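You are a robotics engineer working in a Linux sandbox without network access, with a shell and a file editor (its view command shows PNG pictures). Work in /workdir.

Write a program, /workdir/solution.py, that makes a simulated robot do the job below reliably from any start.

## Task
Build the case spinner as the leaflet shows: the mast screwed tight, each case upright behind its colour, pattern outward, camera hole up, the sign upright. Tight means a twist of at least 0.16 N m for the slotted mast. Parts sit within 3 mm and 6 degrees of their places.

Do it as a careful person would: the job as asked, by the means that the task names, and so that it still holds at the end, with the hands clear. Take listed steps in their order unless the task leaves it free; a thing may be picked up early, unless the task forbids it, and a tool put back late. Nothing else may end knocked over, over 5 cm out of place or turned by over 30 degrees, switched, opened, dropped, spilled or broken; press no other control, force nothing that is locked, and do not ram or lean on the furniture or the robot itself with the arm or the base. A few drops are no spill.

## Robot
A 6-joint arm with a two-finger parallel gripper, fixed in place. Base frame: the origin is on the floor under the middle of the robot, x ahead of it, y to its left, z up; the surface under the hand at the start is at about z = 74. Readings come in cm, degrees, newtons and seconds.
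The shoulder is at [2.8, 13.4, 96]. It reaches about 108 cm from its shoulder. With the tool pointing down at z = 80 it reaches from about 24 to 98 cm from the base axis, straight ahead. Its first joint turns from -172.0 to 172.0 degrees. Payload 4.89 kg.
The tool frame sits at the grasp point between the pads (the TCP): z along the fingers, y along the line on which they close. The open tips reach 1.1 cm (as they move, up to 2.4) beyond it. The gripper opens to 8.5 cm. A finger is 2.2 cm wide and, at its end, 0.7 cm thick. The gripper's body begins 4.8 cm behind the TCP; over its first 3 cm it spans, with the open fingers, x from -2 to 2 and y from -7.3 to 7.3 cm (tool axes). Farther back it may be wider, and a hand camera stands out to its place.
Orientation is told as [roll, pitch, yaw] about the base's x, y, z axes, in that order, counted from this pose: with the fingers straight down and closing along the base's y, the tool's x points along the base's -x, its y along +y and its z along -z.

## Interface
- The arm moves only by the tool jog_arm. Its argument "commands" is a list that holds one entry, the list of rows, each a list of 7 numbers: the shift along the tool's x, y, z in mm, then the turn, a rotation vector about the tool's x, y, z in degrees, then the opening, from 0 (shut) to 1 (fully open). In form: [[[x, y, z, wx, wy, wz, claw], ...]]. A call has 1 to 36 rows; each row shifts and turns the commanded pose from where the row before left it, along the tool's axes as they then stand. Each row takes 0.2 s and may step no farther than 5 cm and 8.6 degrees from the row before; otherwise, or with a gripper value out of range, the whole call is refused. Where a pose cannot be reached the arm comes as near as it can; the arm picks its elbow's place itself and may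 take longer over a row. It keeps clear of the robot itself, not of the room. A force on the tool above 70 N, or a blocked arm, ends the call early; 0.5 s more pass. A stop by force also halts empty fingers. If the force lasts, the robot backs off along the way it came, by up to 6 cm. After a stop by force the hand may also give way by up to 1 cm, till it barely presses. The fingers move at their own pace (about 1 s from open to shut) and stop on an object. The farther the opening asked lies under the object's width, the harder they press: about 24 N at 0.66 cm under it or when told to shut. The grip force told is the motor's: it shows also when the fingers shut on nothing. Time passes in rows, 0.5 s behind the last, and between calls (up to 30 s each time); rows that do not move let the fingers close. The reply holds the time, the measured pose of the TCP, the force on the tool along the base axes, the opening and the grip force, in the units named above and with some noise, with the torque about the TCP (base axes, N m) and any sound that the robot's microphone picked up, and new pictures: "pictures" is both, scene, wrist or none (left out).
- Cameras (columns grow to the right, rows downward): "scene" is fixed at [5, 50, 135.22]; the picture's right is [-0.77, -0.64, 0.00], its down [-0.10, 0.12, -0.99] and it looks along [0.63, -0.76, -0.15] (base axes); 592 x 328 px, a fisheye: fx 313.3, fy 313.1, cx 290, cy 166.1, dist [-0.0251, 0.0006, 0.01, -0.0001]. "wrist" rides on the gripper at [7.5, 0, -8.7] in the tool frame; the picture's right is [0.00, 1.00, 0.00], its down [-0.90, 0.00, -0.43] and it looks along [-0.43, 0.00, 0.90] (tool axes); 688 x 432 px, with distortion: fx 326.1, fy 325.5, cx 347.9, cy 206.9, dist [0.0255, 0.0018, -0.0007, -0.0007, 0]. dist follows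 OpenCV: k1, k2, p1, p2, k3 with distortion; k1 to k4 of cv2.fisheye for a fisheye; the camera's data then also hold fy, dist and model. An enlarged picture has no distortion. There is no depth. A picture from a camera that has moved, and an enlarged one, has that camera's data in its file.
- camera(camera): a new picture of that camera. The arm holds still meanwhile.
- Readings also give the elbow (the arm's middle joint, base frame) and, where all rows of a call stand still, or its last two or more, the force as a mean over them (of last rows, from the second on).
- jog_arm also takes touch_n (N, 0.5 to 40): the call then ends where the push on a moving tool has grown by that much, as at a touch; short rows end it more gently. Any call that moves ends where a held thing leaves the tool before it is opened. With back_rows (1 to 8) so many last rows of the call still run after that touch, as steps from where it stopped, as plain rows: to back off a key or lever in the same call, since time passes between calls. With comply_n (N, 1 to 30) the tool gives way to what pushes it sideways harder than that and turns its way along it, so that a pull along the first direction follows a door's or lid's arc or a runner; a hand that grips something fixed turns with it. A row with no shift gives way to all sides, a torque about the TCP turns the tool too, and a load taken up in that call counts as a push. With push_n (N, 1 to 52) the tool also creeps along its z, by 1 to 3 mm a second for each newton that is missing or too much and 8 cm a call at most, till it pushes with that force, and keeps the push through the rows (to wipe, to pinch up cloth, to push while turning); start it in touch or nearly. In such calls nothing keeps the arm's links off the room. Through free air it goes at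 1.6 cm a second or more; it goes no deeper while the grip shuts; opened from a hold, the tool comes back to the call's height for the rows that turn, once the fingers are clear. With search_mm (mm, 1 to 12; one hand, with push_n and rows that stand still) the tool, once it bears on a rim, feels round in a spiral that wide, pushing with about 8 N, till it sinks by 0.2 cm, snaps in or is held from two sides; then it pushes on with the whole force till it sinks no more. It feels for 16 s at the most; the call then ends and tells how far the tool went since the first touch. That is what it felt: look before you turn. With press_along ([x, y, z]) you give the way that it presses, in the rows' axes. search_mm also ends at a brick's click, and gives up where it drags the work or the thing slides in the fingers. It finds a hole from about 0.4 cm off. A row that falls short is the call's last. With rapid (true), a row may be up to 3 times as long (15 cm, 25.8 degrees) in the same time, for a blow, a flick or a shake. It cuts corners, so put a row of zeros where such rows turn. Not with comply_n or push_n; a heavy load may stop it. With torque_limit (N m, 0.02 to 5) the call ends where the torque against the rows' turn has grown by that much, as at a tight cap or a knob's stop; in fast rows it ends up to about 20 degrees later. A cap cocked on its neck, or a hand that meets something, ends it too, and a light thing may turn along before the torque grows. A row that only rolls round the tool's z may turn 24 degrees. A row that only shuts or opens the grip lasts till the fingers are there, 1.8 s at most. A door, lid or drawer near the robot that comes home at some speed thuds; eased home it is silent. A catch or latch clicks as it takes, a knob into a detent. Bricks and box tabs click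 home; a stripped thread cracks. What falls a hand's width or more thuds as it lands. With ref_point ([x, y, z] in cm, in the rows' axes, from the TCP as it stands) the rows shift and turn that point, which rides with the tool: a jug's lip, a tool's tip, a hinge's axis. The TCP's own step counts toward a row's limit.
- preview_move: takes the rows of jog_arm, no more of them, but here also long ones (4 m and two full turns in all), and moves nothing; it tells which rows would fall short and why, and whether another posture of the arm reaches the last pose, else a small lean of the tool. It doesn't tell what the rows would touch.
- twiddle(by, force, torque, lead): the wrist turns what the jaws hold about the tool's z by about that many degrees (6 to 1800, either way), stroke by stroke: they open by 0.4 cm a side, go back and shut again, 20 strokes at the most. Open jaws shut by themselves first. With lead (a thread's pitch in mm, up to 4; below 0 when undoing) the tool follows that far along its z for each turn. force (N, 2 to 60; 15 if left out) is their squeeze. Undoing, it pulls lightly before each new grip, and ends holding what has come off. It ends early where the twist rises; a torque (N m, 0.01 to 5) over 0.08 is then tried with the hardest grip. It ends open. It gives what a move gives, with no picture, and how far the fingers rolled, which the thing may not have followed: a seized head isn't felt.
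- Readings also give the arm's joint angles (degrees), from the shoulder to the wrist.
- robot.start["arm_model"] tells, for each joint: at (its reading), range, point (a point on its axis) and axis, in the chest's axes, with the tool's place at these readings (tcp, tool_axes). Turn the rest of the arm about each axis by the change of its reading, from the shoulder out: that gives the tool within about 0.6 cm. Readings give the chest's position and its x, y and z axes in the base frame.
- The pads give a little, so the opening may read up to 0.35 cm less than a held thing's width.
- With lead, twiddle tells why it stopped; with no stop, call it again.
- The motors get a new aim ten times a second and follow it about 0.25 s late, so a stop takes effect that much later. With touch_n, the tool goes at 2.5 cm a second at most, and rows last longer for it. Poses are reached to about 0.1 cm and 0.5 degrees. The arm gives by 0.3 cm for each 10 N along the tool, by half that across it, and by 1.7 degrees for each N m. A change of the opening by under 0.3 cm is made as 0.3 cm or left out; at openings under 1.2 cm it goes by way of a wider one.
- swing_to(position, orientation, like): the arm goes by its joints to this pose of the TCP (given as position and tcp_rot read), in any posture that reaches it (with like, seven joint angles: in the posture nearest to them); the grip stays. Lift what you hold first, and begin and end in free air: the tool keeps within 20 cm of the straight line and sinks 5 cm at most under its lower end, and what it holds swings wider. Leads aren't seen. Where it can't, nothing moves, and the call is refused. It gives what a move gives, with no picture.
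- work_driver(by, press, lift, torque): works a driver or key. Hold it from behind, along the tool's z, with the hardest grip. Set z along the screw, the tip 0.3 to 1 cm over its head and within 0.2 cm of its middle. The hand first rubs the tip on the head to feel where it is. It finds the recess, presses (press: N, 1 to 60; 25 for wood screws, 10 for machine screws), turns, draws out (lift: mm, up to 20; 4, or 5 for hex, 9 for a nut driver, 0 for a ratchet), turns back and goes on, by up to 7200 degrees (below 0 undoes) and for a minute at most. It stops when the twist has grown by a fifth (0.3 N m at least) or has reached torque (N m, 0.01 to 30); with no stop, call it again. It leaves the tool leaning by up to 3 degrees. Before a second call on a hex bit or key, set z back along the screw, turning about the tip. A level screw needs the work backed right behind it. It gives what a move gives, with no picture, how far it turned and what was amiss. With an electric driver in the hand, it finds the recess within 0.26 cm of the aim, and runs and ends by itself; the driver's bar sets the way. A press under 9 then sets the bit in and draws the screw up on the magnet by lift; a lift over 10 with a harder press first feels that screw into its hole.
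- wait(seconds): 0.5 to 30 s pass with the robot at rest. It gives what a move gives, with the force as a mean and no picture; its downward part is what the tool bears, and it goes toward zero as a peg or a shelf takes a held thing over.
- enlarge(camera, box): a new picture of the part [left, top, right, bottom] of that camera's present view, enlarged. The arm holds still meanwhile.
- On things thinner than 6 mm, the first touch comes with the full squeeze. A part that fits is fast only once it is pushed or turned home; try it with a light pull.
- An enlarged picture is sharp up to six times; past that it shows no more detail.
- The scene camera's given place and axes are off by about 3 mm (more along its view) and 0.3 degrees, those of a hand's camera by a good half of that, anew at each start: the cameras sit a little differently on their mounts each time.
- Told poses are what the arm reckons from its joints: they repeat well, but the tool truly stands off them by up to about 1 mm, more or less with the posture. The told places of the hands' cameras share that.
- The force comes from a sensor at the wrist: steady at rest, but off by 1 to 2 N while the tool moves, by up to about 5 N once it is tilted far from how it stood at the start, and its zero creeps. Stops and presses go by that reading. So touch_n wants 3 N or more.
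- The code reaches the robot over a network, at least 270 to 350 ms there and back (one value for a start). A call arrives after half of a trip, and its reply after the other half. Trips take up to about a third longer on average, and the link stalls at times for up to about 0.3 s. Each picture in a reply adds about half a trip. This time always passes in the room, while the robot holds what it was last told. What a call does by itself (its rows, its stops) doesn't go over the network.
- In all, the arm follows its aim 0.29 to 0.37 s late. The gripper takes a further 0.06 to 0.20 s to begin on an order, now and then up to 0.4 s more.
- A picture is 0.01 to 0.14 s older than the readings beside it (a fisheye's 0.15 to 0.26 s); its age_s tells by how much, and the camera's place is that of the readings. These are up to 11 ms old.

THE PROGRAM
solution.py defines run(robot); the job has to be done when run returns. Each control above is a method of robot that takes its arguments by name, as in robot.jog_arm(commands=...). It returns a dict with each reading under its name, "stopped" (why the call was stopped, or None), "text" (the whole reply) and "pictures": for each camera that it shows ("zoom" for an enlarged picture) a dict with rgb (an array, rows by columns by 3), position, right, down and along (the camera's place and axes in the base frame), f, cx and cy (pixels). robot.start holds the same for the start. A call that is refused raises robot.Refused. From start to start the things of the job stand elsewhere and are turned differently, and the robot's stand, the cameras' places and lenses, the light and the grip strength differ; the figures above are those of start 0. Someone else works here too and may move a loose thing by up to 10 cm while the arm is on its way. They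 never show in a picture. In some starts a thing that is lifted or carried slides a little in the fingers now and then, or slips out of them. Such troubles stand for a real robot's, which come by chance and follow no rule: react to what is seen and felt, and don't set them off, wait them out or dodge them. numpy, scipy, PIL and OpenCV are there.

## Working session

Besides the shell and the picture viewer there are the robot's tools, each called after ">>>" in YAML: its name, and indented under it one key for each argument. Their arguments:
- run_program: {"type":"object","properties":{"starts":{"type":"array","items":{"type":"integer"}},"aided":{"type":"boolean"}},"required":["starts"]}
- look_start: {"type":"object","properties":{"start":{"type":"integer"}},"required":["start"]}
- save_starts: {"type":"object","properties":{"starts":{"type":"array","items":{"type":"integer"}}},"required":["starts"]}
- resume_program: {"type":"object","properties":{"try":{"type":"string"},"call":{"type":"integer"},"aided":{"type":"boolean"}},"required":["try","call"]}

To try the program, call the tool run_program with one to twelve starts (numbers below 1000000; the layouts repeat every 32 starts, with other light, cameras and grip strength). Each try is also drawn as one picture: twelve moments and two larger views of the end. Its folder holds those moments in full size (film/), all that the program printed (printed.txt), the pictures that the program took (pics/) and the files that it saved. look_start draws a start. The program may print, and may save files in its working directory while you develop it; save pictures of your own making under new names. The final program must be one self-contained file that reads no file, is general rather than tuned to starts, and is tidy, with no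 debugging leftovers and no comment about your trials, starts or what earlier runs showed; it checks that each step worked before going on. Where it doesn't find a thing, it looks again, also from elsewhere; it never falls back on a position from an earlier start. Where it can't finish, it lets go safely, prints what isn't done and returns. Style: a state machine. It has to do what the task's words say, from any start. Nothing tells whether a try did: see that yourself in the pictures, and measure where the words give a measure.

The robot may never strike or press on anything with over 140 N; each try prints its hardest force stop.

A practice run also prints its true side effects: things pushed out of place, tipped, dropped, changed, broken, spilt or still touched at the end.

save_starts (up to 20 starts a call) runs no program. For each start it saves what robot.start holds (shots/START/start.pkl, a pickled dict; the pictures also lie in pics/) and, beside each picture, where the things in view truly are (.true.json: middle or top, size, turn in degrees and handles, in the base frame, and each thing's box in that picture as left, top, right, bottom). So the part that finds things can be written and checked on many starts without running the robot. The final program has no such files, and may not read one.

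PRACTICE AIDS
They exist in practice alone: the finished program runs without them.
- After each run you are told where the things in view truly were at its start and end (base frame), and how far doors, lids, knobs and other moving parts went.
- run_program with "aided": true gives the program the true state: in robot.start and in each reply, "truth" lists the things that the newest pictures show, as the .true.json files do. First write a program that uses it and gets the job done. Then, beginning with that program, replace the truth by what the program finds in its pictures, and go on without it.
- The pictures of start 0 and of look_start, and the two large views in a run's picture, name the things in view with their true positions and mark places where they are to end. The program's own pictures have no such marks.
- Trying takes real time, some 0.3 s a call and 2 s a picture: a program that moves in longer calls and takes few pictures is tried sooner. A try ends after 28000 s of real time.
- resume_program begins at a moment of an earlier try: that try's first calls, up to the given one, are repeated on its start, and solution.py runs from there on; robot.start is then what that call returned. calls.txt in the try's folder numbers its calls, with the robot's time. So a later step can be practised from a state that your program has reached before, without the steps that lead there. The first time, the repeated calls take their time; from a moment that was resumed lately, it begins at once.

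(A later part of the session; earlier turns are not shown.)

>>> run_program:
  starts: [417,420,422,423,427,434,438,439,440,442,445,448]
  aided: true

```text
start 417: the program ran to its end; ended at 1026 s after 375 calls; force stops 0; side effects: none; picture: runs/036_start417/film.png
truly, at the start (base frame, cm): wide bearing ring middle [56.8, 13.5, 75.2], turned -30.0 degrees; small collar middle [61.3, 23.7, 75.2], turned 9.0 degrees; case holder middle [54.4, -13.2, 77.8], turned -164.0 degrees; orange flower case middle [80.8, 31.5, 82.3], turned -90.0 degrees; case holder middle [63.5, -7.0, 77.8], turned 117.0 degrees; green star case middle [80.8, -20.5, 82.3], turned -90.0 degrees; case holder middle [49.3, -3.6, 74.9], turned -105.0 degrees; blue dragon case middle [80.8, 43.5, 82.3], turned -90.0 degrees; case holder middle [65.0, -20.5, 77.8], turned -90.0 degrees; pink dotted case middle [80.8, -8.5, 82.3], turned -90.0 degrees; spinner disc middle [65.0, 39.5, 76.1], turned -70.0 degrees; shop sign middle [73.0, -16.5, 77.8], turned -90.0 degrees; slotted mast middle [73.0, -2.5, 82.7], turned -90.0 degrees; spinner foot middle [69.5, 11.5, 78.4], turned -90.0 degrees; spinner work mat middle [69.5, 11.5, 75.6], turned -90.0 degrees
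truly, at the end (base frame, cm): small collar middle [69.5, 11.4, 79.9], turned 7.0 degrees; case holder middle [69.5, 17.2, 80.3], turned 179.0 degrees; orange flower case middle [63.4, 11.5, 85.8], turned -91.0 degrees; case holder middle [75.3, 11.3, 80.3], turned 89.0 degrees; green star case middle [69.5, 5.4, 85.8], turned -1.0 degrees; case holder middle [63.7, 11.5, 80.3], turned -91.0 degrees; blue dragon case middle [75.6, 11.4, 85.8], turned 89.0 degrees; case holder middle [69.4, 5.6, 80.3], turned -1.0 degrees; pink dotted case middle [69.6, 17.6, 85.8], turned 179.0 degrees; spinner disc middle [69.5, 11.4, 78.2], turned -91.0 degrees; shop sign middle [69.4, 11.6, 97.7], turned -82.0 degrees; slotted mast middle [69.5, 11.4, 88.4], turned -81.0 degrees; spinner work mat middle [69.5, 11.5, 75.6], turned -90.0 degrees; leaflet middle [99.0, 11.5, 87.3], turned -90.0 degrees; black dummy phone middle [97.3, 16.1, 143.5], turned -92.0 degrees; white dummy phone middle [97.3, 24.7, 143.5], turned -87.0 degrees
Trouble in state CARRY: the sign slipped out of the fingers
The case spinner is built.

start 420: the program ran to its end; ended at 3005 s after 1181 calls; force stops 0; side effects: none; picture: runs/036_start420/film.png
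truly, at the start (base frame, cm): wide bearing ring middle [50.1, 12.1, 75.2], turned 50.0 degrees; small collar middle [65.0, 28.1, 75.2], turned 17.0 degrees; case holder middle [53.5, 4.6, 77.8], turned -23.0 degrees; orange flower case middle [75.8, 36.5, 82.3], turned -90.0 degrees; case holder middle [51.6, -17.6, 77.8], turned -136.0 degrees; green star case middle [75.8, -15.5, 82.3], turned -90.0 degrees; case holder middle [60.4, -4.9, 77.8], turned 151.0 degrees; blue dragon case middle [75.8, 48.5, 82.3], turned -90.0 degrees; case holder middle [62.5, -18.2, 77.8], turned -136.0 degrees; pink dotted case middle [75.8, -3.5, 82.3], turned -90.0 degrees; spinner disc middle [57.8, 45.9, 76.1], turned -70.0 degrees; shop sign middle [68.0, -11.5, 77.8], turned -90.0 degrees; slotted mast middle [68.0, 2.5, 82.7], turned -90.0 degrees
truly, at the end (base frame, cm): small collar middle [64.5, 16.5, 79.9], turned -70.0 degrees; case holder middle [70.3, 16.6, 80.3], turned 90.0 degrees; orange flower case middle [58.4, 16.6, 85.8], turned -90.0 degrees; case holder middle [64.6, 10.7, 80.3], turned 0.0 degrees; green star case middle [67.0, -3.7, 78.8], turned -124.0 degrees; case holder middle [58.7, 16.6, 80.3], turned -90.0 degrees; blue dragon case middle [70.7, 16.5, 85.8], turned 90.0 degrees; case holder middle [64.5, 22.3, 80.3], turned -179.0 degrees; pink dotted case middle [80.1, -3.3, 81.2], turned -90.0 degrees; spinner disc middle [64.5, 16.5, 78.2], turned -90.0 degrees; shop sign middle [67.8, -11.6, 77.8], turned -90.0 degrees; slotted mast middle [64.5, 16.5, 88.4], turned -130.0 degrees; white dummy phone middle [92.3, 29.7, 143.5], turned -87.0 degrees; spinner work mat middle [64.5, 16.5, 75.6], turned -90.0 degrees; red dummy phone middle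 [92.3, 38.3, 143.5], turned -89.0 degrees
Trouble in state CARRY: the mast slipped out of the fingers
Trouble in state CARRY: the holder slipped out of the fingers
Trouble in state CARRY: the holder slipped out of the fingers
Trouble in state CARRY: the green case slipped out of the fingers
Trouble in state TAKE: the fingers did not shut on the pink case
Not done: the pink case in its holder, the green case in its holder, the sign in the slot

start 422: the program ran to its end; ended at 1739 s after 563 calls; force stops 0; side effects: none; picture: runs/036_start422/film.png
truly, at the start (base frame, cm): wide bearing ring middle [51.8, 1.8, 75.2], turned -10.0 degrees; small collar middle [61.0, 15.0, 75.2], turned -90.0 degrees; case holder middle [56.4, -18.7, 77.8], turned -38.0 degrees; orange flower case middle [75.8, 21.5, 82.3], turned -90.0 degrees; case holder middle [53.5, -37.6, 77.8], turned -124.0 degrees; green star case middle [75.8, -30.5, 82.3], turned -90.0 degrees; case holder middle [44.5, -23.3, 74.9], turned 81.0 degrees; blue dragon case middle [75.8, 33.5, 82.3], turned -90.0 degrees; case holder middle [64.0, -25.5, 77.8], turned 101.0 degrees; pink dotted case middle [75.8, -18.5, 82.3], turned -90.0 degrees; spinner disc middle [60.0, 29.5, 76.1], turned -70.0 degrees; shop sign middle [68.0, -26.5, 77.8], turned -90.0 degrees; slotted mast middle [68.0, -12.5, 82.7], turned -90.0 degrees
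truly, at the end (base frame, cm): small collar middle [64.5, 1.6, 79.9], turned -90.0 degrees; case holder middle [64.6, -4.3, 80.3], turned 1.0 degrees; orange flower case middle [58.4, 1.5, 85.8], turned -89.0 degrees; case holder middle [64.4, 7.4, 80.3], turned -179.0 degrees; green star case middle [64.5, -4.6, 85.7], turned 1.0 degrees; case holder middle [58.8, 1.5, 80.3], turned -89.0 degrees; blue dragon case middle [70.7, 1.6, 85.8], turned 90.0 degrees; case holder middle [70.3, 1.6, 80.3], turned 90.0 degrees; pink dotted case middle [82.6, -21.6, 80.6], turned -78.0 degrees; spinner disc middle [64.5, 1.5, 78.2], turned -89.0 degrees; shop sign middle [68.0, -26.5, 77.8], turned -90.0 degrees; slotted mast middle [64.5, 1.5, 88.4], turned -82.0 degrees
Trouble in state CARRY: the holder slipped out of the fingers
Trouble in state CARRY: the green case slipped out of the fingers
Trouble in state CARRY: the pink case slipped out of the fingers
Trouble in state SEARCH: the pink case cannot be found
Trouble in state SEARCH: the pink case cannot be found
Trouble in state SEARCH: the pink case cannot be found
Trouble in state SEARCH: the pink case cannot be found
Trouble in state SEARCH: the pink case cannot be found
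Trouble in state SEARCH: the pink case cannot be found
Trouble in state SEARCH: the pink case cannot be found
Trouble in state SEARCH: the pink case cannot be found
Trouble in state SEARCH: the pink case cannot be found
Not done: the pink case in its holder, the sign in the slot

start 423: the program ran to its end; ended at 2122 s after 821 calls; force stops 0; side effects: none; picture: runs/036_start423/film.png
truly, at the start (base frame, cm): wide bearing ring middle [55.5, 7.1, 75.2], turned 83.0 degrees; small collar middle [62.7, 18.4, 75.2], turned -39.0 degrees; case holder middle [58.3, -16.2, 77.8], turned -90.0 degrees; orange flower case middle [80.8, 26.5, 82.3], turned -90.0 degrees; case holder middle [60.4, -31.1, 77.8], turned 75.0 degrees; green star case middle [80.8, -25.5, 82.3], turned -90.0 degrees; case holder middle [65.0, -12.5, 77.8], turned -90.0 degrees; blue dragon case middle [80.8, 38.5, 82.3], turned -90.0 degrees; case holder middle [66.3, -22.7, 77.8], turned 8.0 degrees; pink dotted case middle [80.8, -13.5, 82.3], turned -90.0 degrees; spinner disc middle [65.0, 34.5, 76.1], turned -70.0 degrees; shop sign middle [73.0, -21.5, 77.8], turned -90.0 degrees; slotted mast middle [73.0, -7.5, 82.7], turned -90.0 degrees; spinner foot middle [69.5, 6.5, 78.4], turned -90.0 degrees; spinner work mat middle [69.5, 6.5, 75.6], turned -90.0 degrees
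truly, at the end (base frame, cm): small collar middle [69.6, 6.5, 79.9], turned -40.0 degrees; case holder middle [63.8, 6.5, 80.3], turned -89.0 degrees; orange flower case middle [63.4, 6.5, 85.8], turned -89.0 degrees; case holder middle [69.5, 12.3, 80.3], turned -180.0 degrees; green star case middle [69.6, 0.4, 85.8], turned 0.0 degrees; case holder middle [75.3, 6.6, 80.3], turned 90.0 degrees; blue dragon case middle [75.7, 6.6, 85.8], turned 90.0 degrees; case holder middle [69.6, 0.7, 80.3], turned 0.0 degrees; pink dotted case middle [69.6, 12.6, 85.8], turned -180.0 degrees; spinner disc middle [69.5, 6.5, 78.2], turned -90.0 degrees; shop sign middle [69.5, 6.6, 97.7], turned -83.0 degrees; slotted mast middle [69.5, 6.5, 88.4], turned -83.0 degrees; spinner work mat middle [69.5, 6.5, 75.6], turned -90.0 degrees; leaflet middle [103.0, 6.8, 87.3], turned -88.0 degrees; black dummy phone middle [97.3, 11.1, 143.5], turned -92.0 degrees; white dummy phone middle [97.3, 19.7, 143.5], turned -87.0 degrees
Trouble in state CARRY: the orange case slipped out of the fingers
Trouble in state CARRY: the sign slipped out of the fingers
Trouble in state CHECK: the sign in the slot is not as it should be
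Trouble in state REACH: the sign is not where it was
Trouble in state TAKE: the fingers did not shut on the sign
Trouble in state REACH: the sign is not where it was
Trouble in state TAKE: the fingers did not shut on the sign
Trouble in state TAKE: the fingers did not shut on the sign
Trouble in state TAKE: the fingers did not shut on the sign
Trouble in state TAKE: the sign slipped out of the fingers
The case spinner is built.

start 427: the program ran to its end; ended at 1371 s after 523 calls; force stops 0; side effects: none; picture: runs/036_start427/film.png
truly, at the start (base frame, cm): wide bearing ring middle [46.1, 7.0, 75.2], turned -58.0 degrees; small collar middle [57.5, 18.7, 75.2], turned 2.0 degrees; case holder middle [69.5, -32.4, 77.8], turned 0.0 degrees; orange flower case middle [70.8, 26.5, 82.3], turned -90.0 degrees; case holder middle [47.3, -7.8, 77.8], turned 85.0 degrees; green star case middle [70.8, -25.5, 82.3], turned -90.0 degrees; case holder middle [52.8, -8.3, 77.8], turned 76.0 degrees; blue dragon case middle [70.8, 38.5, 82.3], turned -90.0 degrees; case holder middle [53.0, -25.8, 77.8], turned -15.0 degrees; pink dotted case middle [70.8, -13.5, 82.3], turned -90.0 degrees; spinner disc middle [51.4, 36.9, 76.1], turned -111.0 degrees; shop sign middle [63.0, -21.5, 77.8], turned -90.0 degrees; slotted mast middle [63.0, -7.5, 82.7], turned -90.0 degrees; spinner foot middle [59.5, 6.5, 78.4], turned -90.0 degrees; spinner work mat middle [59.5, 6.5, 75.6], turned -90.0 degrees
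truly, at the end (base frame, cm): small collar middle [59.5, 6.5, 79.9], turned 61.0 degrees; case holder middle [56.8, 11.6, 80.3], turned -151.0 degrees; orange flower case middle [56.6, 11.9, 85.8], turned -151.0 degrees; case holder middle [64.6, 9.3, 80.3], turned 118.0 degrees; green star case middle [54.1, 3.5, 85.8], turned -61.0 degrees; case holder middle [54.4, 3.7, 80.3], turned -61.0 degrees; blue dragon case middle [62.4, 1.1, 85.8], turned 29.0 degrees; case holder middle [62.3, 1.4, 80.3], turned 29.0 degrees; pink dotted case middle [64.9, 9.5, 85.8], turned 118.0 degrees; spinner disc middle [59.5, 6.5, 78.2], turned -151.0 degrees; shop sign middle [59.5, 6.5, 97.7], turned -83.0 degrees; slotted mast middle [59.5, 6.5, 88.4], turned -83.0 degrees; spinner work mat middle [59.5, 6.5, 75.6], turned -90.0 degrees; black dummy phone middle [87.3, 11.1, 143.5], turned -92.0 degrees; leaflet middle [93.3, 6.1, 87.3], turned -91.0 degrees; white dummy phone middle [87.3, 19.7, 143.5], turned -87.0 degrees
Trouble in state CARRY: the holder slipped out of the fingers
Trouble in state CARRY: the orange case slipped out of the fingers
The case spinner is built.

start 434: the program ran to its end; ended at 1698 s after 542 calls; force stops 0; side effects: none; picture: runs/036_start434/film.png
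truly, at the start (base frame, cm): wide bearing ring middle [55.2, 8.1, 75.2], turned 90.0 degrees; small collar middle [66.0, 15.0, 75.2], turned -90.0 degrees; case holder middle [62.8, -12.2, 77.8], turned 134.0 degrees; orange flower case middle [80.8, 21.5, 82.3], turned -90.0 degrees; case holder middle [50.0, -6.4, 77.0], turned 97.0 degrees; green star case middle [80.8, -30.5, 82.3], turned -90.0 degrees; case holder middle [55.1, -29.9, 77.8], turned -149.0 degrees; blue dragon case middle [80.8, 33.5, 82.3], turned -90.0 degrees; case holder middle [67.3, -24.4, 77.8], turned -86.0 degrees; pink dotted case middle [80.8, -18.5, 82.3], turned -90.0 degrees; spinner disc middle [65.0, 29.5, 76.1], turned -70.0 degrees; shop sign middle [73.0, -26.5, 77.8], turned -90.0 degrees; slotted mast middle [73.0, -12.5, 82.7], turned -90.0 degrees; spinner foot middle [69.5, 1.5, 78.4], turned -90.0 degrees; spinner work mat middle [69.5, 1.5, 75.6], turned -90.0 degrees
truly, at the end (base frame, cm): case holder middle [69.5, 7.3, 80.3], turned -180.0 degrees; orange flower case middle [63.4, 1.5, 85.7], turned -89.0 degrees; case holder middle [69.6, -4.3, 80.3], turned 1.0 degrees; green star case middle [69.7, -4.6, 85.8], turned 1.0 degrees; case holder middle [63.7, 1.4, 80.3], turned -89.0 degrees; blue dragon case middle [87.6, 26.2, 75.1], turned 177.0 degrees; case holder middle [75.3, 1.6, 80.3], turned 90.0 degrees; pink dotted case middle [69.5, 7.6, 85.8], turned -180.0 degrees; spinner disc middle [69.5, 1.5, 78.2], turned -89.0 degrees; shop sign middle [72.8, -26.5, 77.8], turned -90.0 degrees; slotted mast middle [69.5, 1.5, 88.4], turned -82.0 degrees
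Trouble in state CARRY: the holder slipped out of the fingers
Trouble in state CARRY: the blue case slipped out of the fingers
Trouble in state CARRY: the green case slipped out of the fingers
Trouble in state SEARCH: the blue case cannot be found
Trouble in state SEARCH: the blue case cannot be found
Trouble in state SEARCH: the blue case cannot be found
Trouble in state SEARCH: the blue case cannot be found
Trouble in state SEARCH: the blue case cannot be found
Trouble in state SEARCH: the blue case cannot be found
Trouble in state SEARCH: the blue case cannot be found
Trouble in state SEARCH: the blue case cannot be found
Trouble in state SEARCH: the blue case cannot be found
Not done: the blue case in its holder, the sign in the slot

start 438: the program ran to its end; ended at 1206 s after 468 calls; force stops 0; side effects: none; picture: runs/036_start438/film.png
truly, at the start (base frame, cm): wide bearing ring middle [50.1, 24.3, 75.2], turned 60.0 degrees; small collar middle [61.0, 35.0, 75.2], turned -90.0 degrees; case holder middle [50.4, 5.4, 77.8], turned 77.0 degrees; orange flower case middle [75.8, 41.5, 82.3], turned -90.0 degrees; case holder middle [45.9, -9.0, 77.0], turned -66.0 degrees; green star case middle [75.8, -10.5, 82.3], turned -90.0 degrees; case holder middle [59.1, 0.8, 77.8], turned 90.0 degrees; blue dragon case middle [75.8, 53.5, 82.3], turned -90.0 degrees; case holder middle [62.6, -11.1, 77.8], turned -86.0 degrees; pink dotted case middle [75.8, 1.5, 82.3], turned -90.0 degrees; spinner disc middle [53.5, 50.4, 76.1], turned 83.0 degrees; shop sign middle [68.0, -6.5, 77.8], turned -90.0 degrees; slotted mast middle [68.0, 7.5, 82.7], turned -90.0 degrees; spinner foot middle [64.5, 21.5, 78.4], turned -90.0 degrees
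truly, at the end (base frame, cm): small collar middle [64.5, 21.5, 79.9], turned -118.0 degrees; case holder middle [61.7, 16.5, 80.3], turned -30.0 degrees; orange flower case middle [69.9, 18.5, 85.8], turned 60.0 degrees; case holder middle [59.5, 24.4, 80.3], turned -120.0 degrees; green star case middle [67.6, 26.9, 85.8], turned 150.0 degrees; case holder middle [67.4, 26.6, 80.3], turned 150.0 degrees; blue dragon case middle [59.2, 24.5, 85.8], turned -120.0 degrees; case holder middle [69.5, 18.6, 80.3], turned 60.0 degrees; pink dotted case middle [61.6, 16.2, 85.8], turned -30.0 degrees; spinner disc middle [64.5, 21.5, 78.2], turned 60.0 degrees; shop sign middle [64.4, 21.6, 97.7], turned -52.0 degrees; slotted mast middle [64.5, 21.5, 88.4], turned -52.0 degrees; spinner work mat middle [64.5, 21.5, 75.6], turned -90.0 degrees; leaflet middle [94.0, 21.5, 87.3], turned -90.0 degrees; black dummy phone middle [92.3, 26.1, 143.5], turned -92.0 degrees; white dummy phone middle [92.3, 34.7, 143.5], turned -87.0 degrees
Trouble in state CARRY: the mast slipped out of the fingers
Trouble in state CARRY: the holder slipped out of the fingers
Trouble in state CARRY: the green case slipped out of the fingers
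The case spinner is built.

start 439: the program ran to its end; ended at 1211 s after 465 calls; force stops 0; side effects: none; picture: runs/036_start439/film.png
truly, at the start (base frame, cm): wide bearing ring middle [55.1, 9.7, 75.2], turned 33.0 degrees; small collar middle [66.0, 14.0, 75.2], turned -22.0 degrees; case holder middle [58.0, -17.5, 77.8], turned -90.0 degrees; orange flower case middle [80.8, 21.5, 82.3], turned -90.0 degrees; case holder middle [82.4, -37.1, 77.8], turned -180.0 degrees; green star case middle [80.8, -30.5, 82.3], turned -90.0 degrees; case holder middle [54.3, -17.0, 77.8], turned 93.0 degrees; blue dragon case middle [80.8, 33.5, 82.3], turned -90.0 degrees; case holder middle [64.6, -27.7, 77.8], turned 39.0 degrees; pink dotted case middle [80.8, -18.5, 82.3], turned -90.0 degrees; spinner disc middle [65.0, 29.5, 76.1], turned -70.0 degrees; shop sign middle [73.0, -26.5, 77.8], turned -90.0 degrees; slotted mast middle [73.0, -12.5, 82.7], turned -90.0 degrees
truly, at the end (base frame, cm): small collar middle [69.5, 1.6, 79.9], turned 7.0 degrees; case holder middle [75.3, 1.4, 80.3], turned 88.0 degrees; orange flower case middle [63.4, 1.8, 85.8], turned -91.0 degrees; case holder middle [63.7, 1.7, 80.3], turned -91.0 degrees; green star case middle [69.3, -4.6, 85.8], turned -1.0 degrees; case holder middle [69.3, -4.2, 80.3], turned -1.0 degrees; blue dragon case middle [75.6, 1.5, 85.8], turned 88.0 degrees; case holder middle [69.7, 7.4, 80.3], turned 178.0 degrees; pink dotted case middle [69.7, 7.7, 85.8], turned 178.0 degrees; spinner disc middle [69.5, 1.5, 78.2], turned -91.0 degrees; shop sign middle [69.5, 1.6, 97.7], turned -81.0 degrees; slotted mast middle [69.5, 1.5, 88.4], turned -81.0 degrees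; spinner work mat middle [69.5, 1.5, 75.6], turned -90.0 degrees; leaflet middle [103.2, 5.9, 87.3], turned -90.0 degrees
Trouble in state TAKE: the disc is not between the fingers
Trouble in state CARRY: the holder slipped out of the fingers
Trouble in state TAKE: the holder slipped out of the fingers
The case spinner is built.

start 440: the program ran to its end; ended at 1764 s after 654 calls; force stops 0; side effects: none; picture: runs/036_start440/film.png
truly, at the start (base frame, cm): wide bearing ring middle [60.5, -2.2, 75.2], turned -95.0 degrees; small collar middle [71.0, 15.0, 75.2], turned -90.0 degrees; case holder middle [55.7, -23.8, 77.0], turned 109.0 degrees; orange flower case middle [85.8, 21.5, 82.3], turned -90.0 degrees; case holder middle [91.8, -40.3, 77.0], turned -157.0 degrees; green star case middle [85.8, -30.5, 82.3], turned -90.0 degrees; case holder middle [60.5, -35.1, 77.8], turned 108.0 degrees; blue dragon case middle [85.8, 33.5, 82.3], turned -90.0 degrees; case holder middle [70.7, -26.5, 77.8], turned 114.0 degrees; pink dotted case middle [85.8, -18.5, 82.3], turned -90.0 degrees; spinner disc middle [63.0, 32.1, 76.1], turned 68.0 degrees; shop sign middle [78.0, -26.5, 77.8], turned -90.0 degrees; slotted mast middle [78.0, -12.5, 82.7], turned -90.0 degrees; spinner foot middle [74.5, 1.5, 78.4], turned -90.0 degrees; spinner work mat middle [74.5, 1.5, 75.6], turned -90.0 degrees
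truly, at the end (base frame, cm): small collar middle [74.5, 1.6, 79.9], turned -90.0 degrees; case holder middle [77.2, -3.6, 80.3], turned 28.0 degrees; orange flower case middle [77.4, -3.9, 85.8], turned 28.0 degrees; case holder middle [79.6, 4.3, 80.3], turned 118.0 degrees; green star case middle [83.2, -13.6, 77.1], turned -5.0 degrees; case holder middle [71.7, 6.6, 80.3], turned -152.0 degrees; blue dragon case middle [71.6, 7.0, 85.8], turned -152.0 degrees; case holder middle [69.4, -1.2, 80.3], turned -62.0 degrees; pink dotted case middle [69.1, -1.4, 85.7], turned -62.0 degrees; spinner disc middle [74.5, 1.5, 78.2], turned 28.0 degrees; shop sign middle [78.0, -26.6, 77.8], turned -90.0 degrees; slotted mast middle [74.5, 1.5, 88.4], turned -46.0 degrees; spinner foot middle [74.5, 1.5, 78.4], turned -90.0 degrees; spinner work mat middle [74.5, 1.5, 75.6], turned -90.0 degrees
Trouble in state CARRY: the mast slipped out of the fingers
Trouble in state SEARCH: the holder cannot be found
Trouble in state REACH: the holder is not where it was
Trouble in state REACH: the holder is not where it was
Trouble in state REACH: the holder is not where it was
Trouble in state TAKE: the fingers did not shut on the holder
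Trouble in state REACH: the holder is not where it was
Trouble in state CARRY: the holder slipped out of the fingers
Trouble in state CARRY: the pink case slipped out of the fingers
Trouble in state CARRY: the blue case slipped out of the fingers
Trouble in state CARRY: the green case slipped out of the fingers
Trouble in state REACH: the green case is not where it was
Not done: the green case in its holder, the sign in the slot

start 442: the program ran to its end; ended at 1471 s after 554 calls; force stops 0; side effects: none; picture: runs/036_start442/film.png
truly, at the start (base frame, cm): wide bearing ring middle [53.5, 30.0, 75.2], turned -90.0 degrees; small collar middle [61.0, 30.0, 75.2], turned -90.0 degrees; case holder middle [49.6, 18.4, 77.8], turned -162.0 degrees; orange flower case middle [75.8, 36.5, 82.3], turned -90.0 degrees; case holder middle [58.2, -7.2, 77.8], turned 178.0 degrees; green star case middle [75.8, -15.5, 82.3], turned -90.0 degrees; case holder middle [46.7, 0.8, 77.0], turned -97.0 degrees; blue dragon case middle [75.8, 48.5, 82.3], turned -90.0 degrees; case holder middle [60.0, -15.5, 77.8], turned -90.0 degrees; pink dotted case middle [75.8, -3.5, 82.3], turned -90.0 degrees; spinner disc middle [60.0, 44.5, 76.1], turned -70.0 degrees; shop sign middle [68.0, -11.5, 77.8], turned -90.0 degrees; slotted mast middle [68.1, 0.4, 76.2], turned -45.0 degrees
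truly, at the end (base frame, cm): small collar middle [64.5, 16.5, 79.9], turned -148.0 degrees; case holder middle [64.6, 22.3, 80.3], turned 179.0 degrees; orange flower case middle [58.4, 16.7, 85.8], turned -91.0 degrees; case holder middle [58.8, 16.6, 80.3], turned -91.0 degrees; green star case middle [64.5, 10.5, 85.8], turned -1.0 degrees; case holder middle [70.3, 16.5, 80.3], turned 89.0 degrees; blue dragon case middle [70.7, 16.4, 85.8], turned 89.0 degrees; case holder middle [64.4, 10.7, 80.3], turned -1.0 degrees; pink dotted case middle [64.7, 22.7, 85.8], turned 179.0 degrees; spinner disc middle [64.5, 16.5, 78.2], turned -91.0 degrees; shop sign middle [64.5, 16.5, 97.7], turned 30.0 degrees; slotted mast middle [64.5, 16.5, 88.4], turned 31.0 degrees; spinner work mat middle [64.5, 16.5, 75.6], turned -90.0 degrees; small pink argyle case middle [92.3, 11.9, 143.4], turned -92.0 degrees
Trouble in state CARRY: the green case slipped out of the fingers
Trouble in state CARRY: the blue case slipped out of the fingers
Trouble in state TAKE: the fingers did not shut on the pink case
The case spinner is built.

start 445: the program ran to its end; ended at 1470 s after 490 calls; force stops 0; side effects: spinner holder on the floor; picture: runs/036_start445/film.png
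truly, at the start (base frame, cm): wide bearing ring middle [51.2, 17.6, 75.2], turned 175.0 degrees; small collar middle [64.9, 19.5, 75.2], turned -180.0 degrees; case holder middle [56.3, -6.8, 77.8], turned 156.0 degrees; orange flower case middle [75.8, 26.5, 82.3], turned -90.0 degrees; case holder middle [45.7, -37.8, 74.9], turned 108.0 degrees; green star case middle [75.8, -25.5, 82.3], turned -90.0 degrees; case holder middle [46.1, -22.8, 77.0], turned 109.0 degrees; blue dragon case middle [75.8, 38.5, 82.3], turned -90.0 degrees; case holder middle [62.2, -26.1, 77.8], turned -145.0 degrees; pink dotted case middle [75.8, -13.5, 82.3], turned -90.0 degrees; spinner disc middle [53.3, 32.8, 76.1], turned -173.0 degrees; shop sign middle [68.0, -21.5, 77.8], turned -90.0 degrees; slotted mast middle [69.6, -6.4, 76.2], turned -3.0 degrees; spinner foot middle [64.5, 6.5, 78.4], turned -90.0 degrees; spinner work mat middle [64.5, 6.5, 75.6], turned -90.0 degrees
truly, at the end (base frame, cm): small collar middle [64.5, 6.5, 79.9], turned 119.0 degrees; case holder middle [67.6, 11.4, 80.3], turned 150.0 degrees; orange flower case middle [75.7, 26.5, 82.3], turned -90.0 degrees; case holder middle [59.6, 9.5, 80.3], turned -121.0 degrees; green star case middle [75.7, -25.5, 82.3], turned -90.0 degrees; blue dragon case middle [75.7, 38.5, 82.3], turned -90.0 degrees; case holder middle [61.6, 1.5, 80.3], turned -31.0 degrees; pink dotted case middle [75.7, -13.5, 82.3], turned -90.0 degrees; spinner disc middle [64.5, 6.5, 78.2], turned 149.0 degrees; shop sign middle [68.0, -21.5, 77.8], turned -90.0 degrees; slotted mast middle [64.5, 6.5, 88.4], turned -174.0 degrees
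Trouble in state TAKE: the ring is not between the fingers
Trouble in state CARRY: the holder slipped out of the fingers
Trouble in state CARRY: the holder slipped out of the fingers
Trouble in state REACH: the holder is not where it was
Trouble in state SEARCH: the holder cannot be found
Trouble in state SEARCH: the holder cannot be found
Trouble in state SEARCH: the holder cannot be found
Trouble in state SEARCH: the holder cannot be found
Trouble in state SEARCH: the holder cannot be found
Trouble in state SEARCH: the holder cannot be found
Trouble in state SEARCH: the holder cannot be found
Trouble in state SEARCH: the holder cannot be found
Not done: the holder behind pink, the blue case in its holder, the pink case in its holder, the orange case in its holder, the green case in its holder, the sign in the s

start 448: the program ran to its end; ended at 1185 s after 463 calls; force stops 0; side effects: none; picture: runs/036_start448/film.png
truly, at the start (base frame, cm): wide bearing ring middle [71.6, 30.5, 75.2], turned 84.0 degrees; small collar middle [62.0, 29.4, 75.2], turned 137.0 degrees; case holder middle [55.3, 1.2, 77.8], turned -18.0 degrees; orange flower case middle [80.8, 36.5, 82.3], turned -90.0 degrees; case holder middle [52.7, -20.6, 77.0], turned 88.0 degrees; green star case middle [80.8, -15.5, 82.3], turned -90.0 degrees; case holder middle [66.0, -3.9, 77.8], turned -54.0 degrees; blue dragon case middle [80.8, 48.5, 82.3], turned -90.0 degrees; case holder middle [67.0, -16.0, 77.8], turned -115.0 degrees; pink dotted case middle [80.8, -3.5, 82.3], turned -90.0 degrees; spinner disc middle [57.6, 46.2, 76.1], turned -76.0 degrees; shop sign middle [73.0, -11.5, 77.8], turned -90.0 degrees; slotted mast middle [73.0, 2.5, 82.7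], turned -90.0 degrees; spinner foot middle [69.5, 16.5, 78.4], turned -90.0 degrees; spinner work mat middle [69.5, 16.5, 75.6], turned -90.0 degrees
truly, at the end (base frame, cm): small collar middle [69.5, 16.5, 79.9], turned 135.0 degrees; case holder middle [69.4, 10.7, 80.3], turned 0.0 degrees; orange flower case middle [63.4, 16.6, 85.8], turned -91.0 degrees; case holder middle [75.3, 16.4, 80.3], turned 89.0 degrees; green star case middle [69.5, 10.4, 85.8], turned 0.0 degrees; case holder middle [63.7, 16.5, 80.3], turned -91.0 degrees; blue dragon case middle [75.6, 16.3, 85.8], turned 89.0 degrees; case holder middle [69.6, 22.3, 80.3], turned 179.0 degrees; pink dotted case middle [69.7, 22.5, 85.8], turned 179.0 degrees; spinner disc middle [69.5, 16.5, 78.2], turned -91.0 degrees; shop sign middle [69.5, 16.5, 97.7], turned 92.0 degrees; slotted mast middle [69.5, 16.5, 88.4], turned -88.0 degrees; spinner work mat middle [69.5, 16.5, 75.6], turned -90.0 degrees; leaflet middle [103.4, 15.2, 87.3], turned -91.0 degrees; small pink argyle case middle [97.3, 11.9, 143.4], turned -92.0 degrees
Trouble in state CARRY: the holder slipped out of the fingers
Trouble in state CARRY: the blue case slipped out of the fingers
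The case spinner is built.
```

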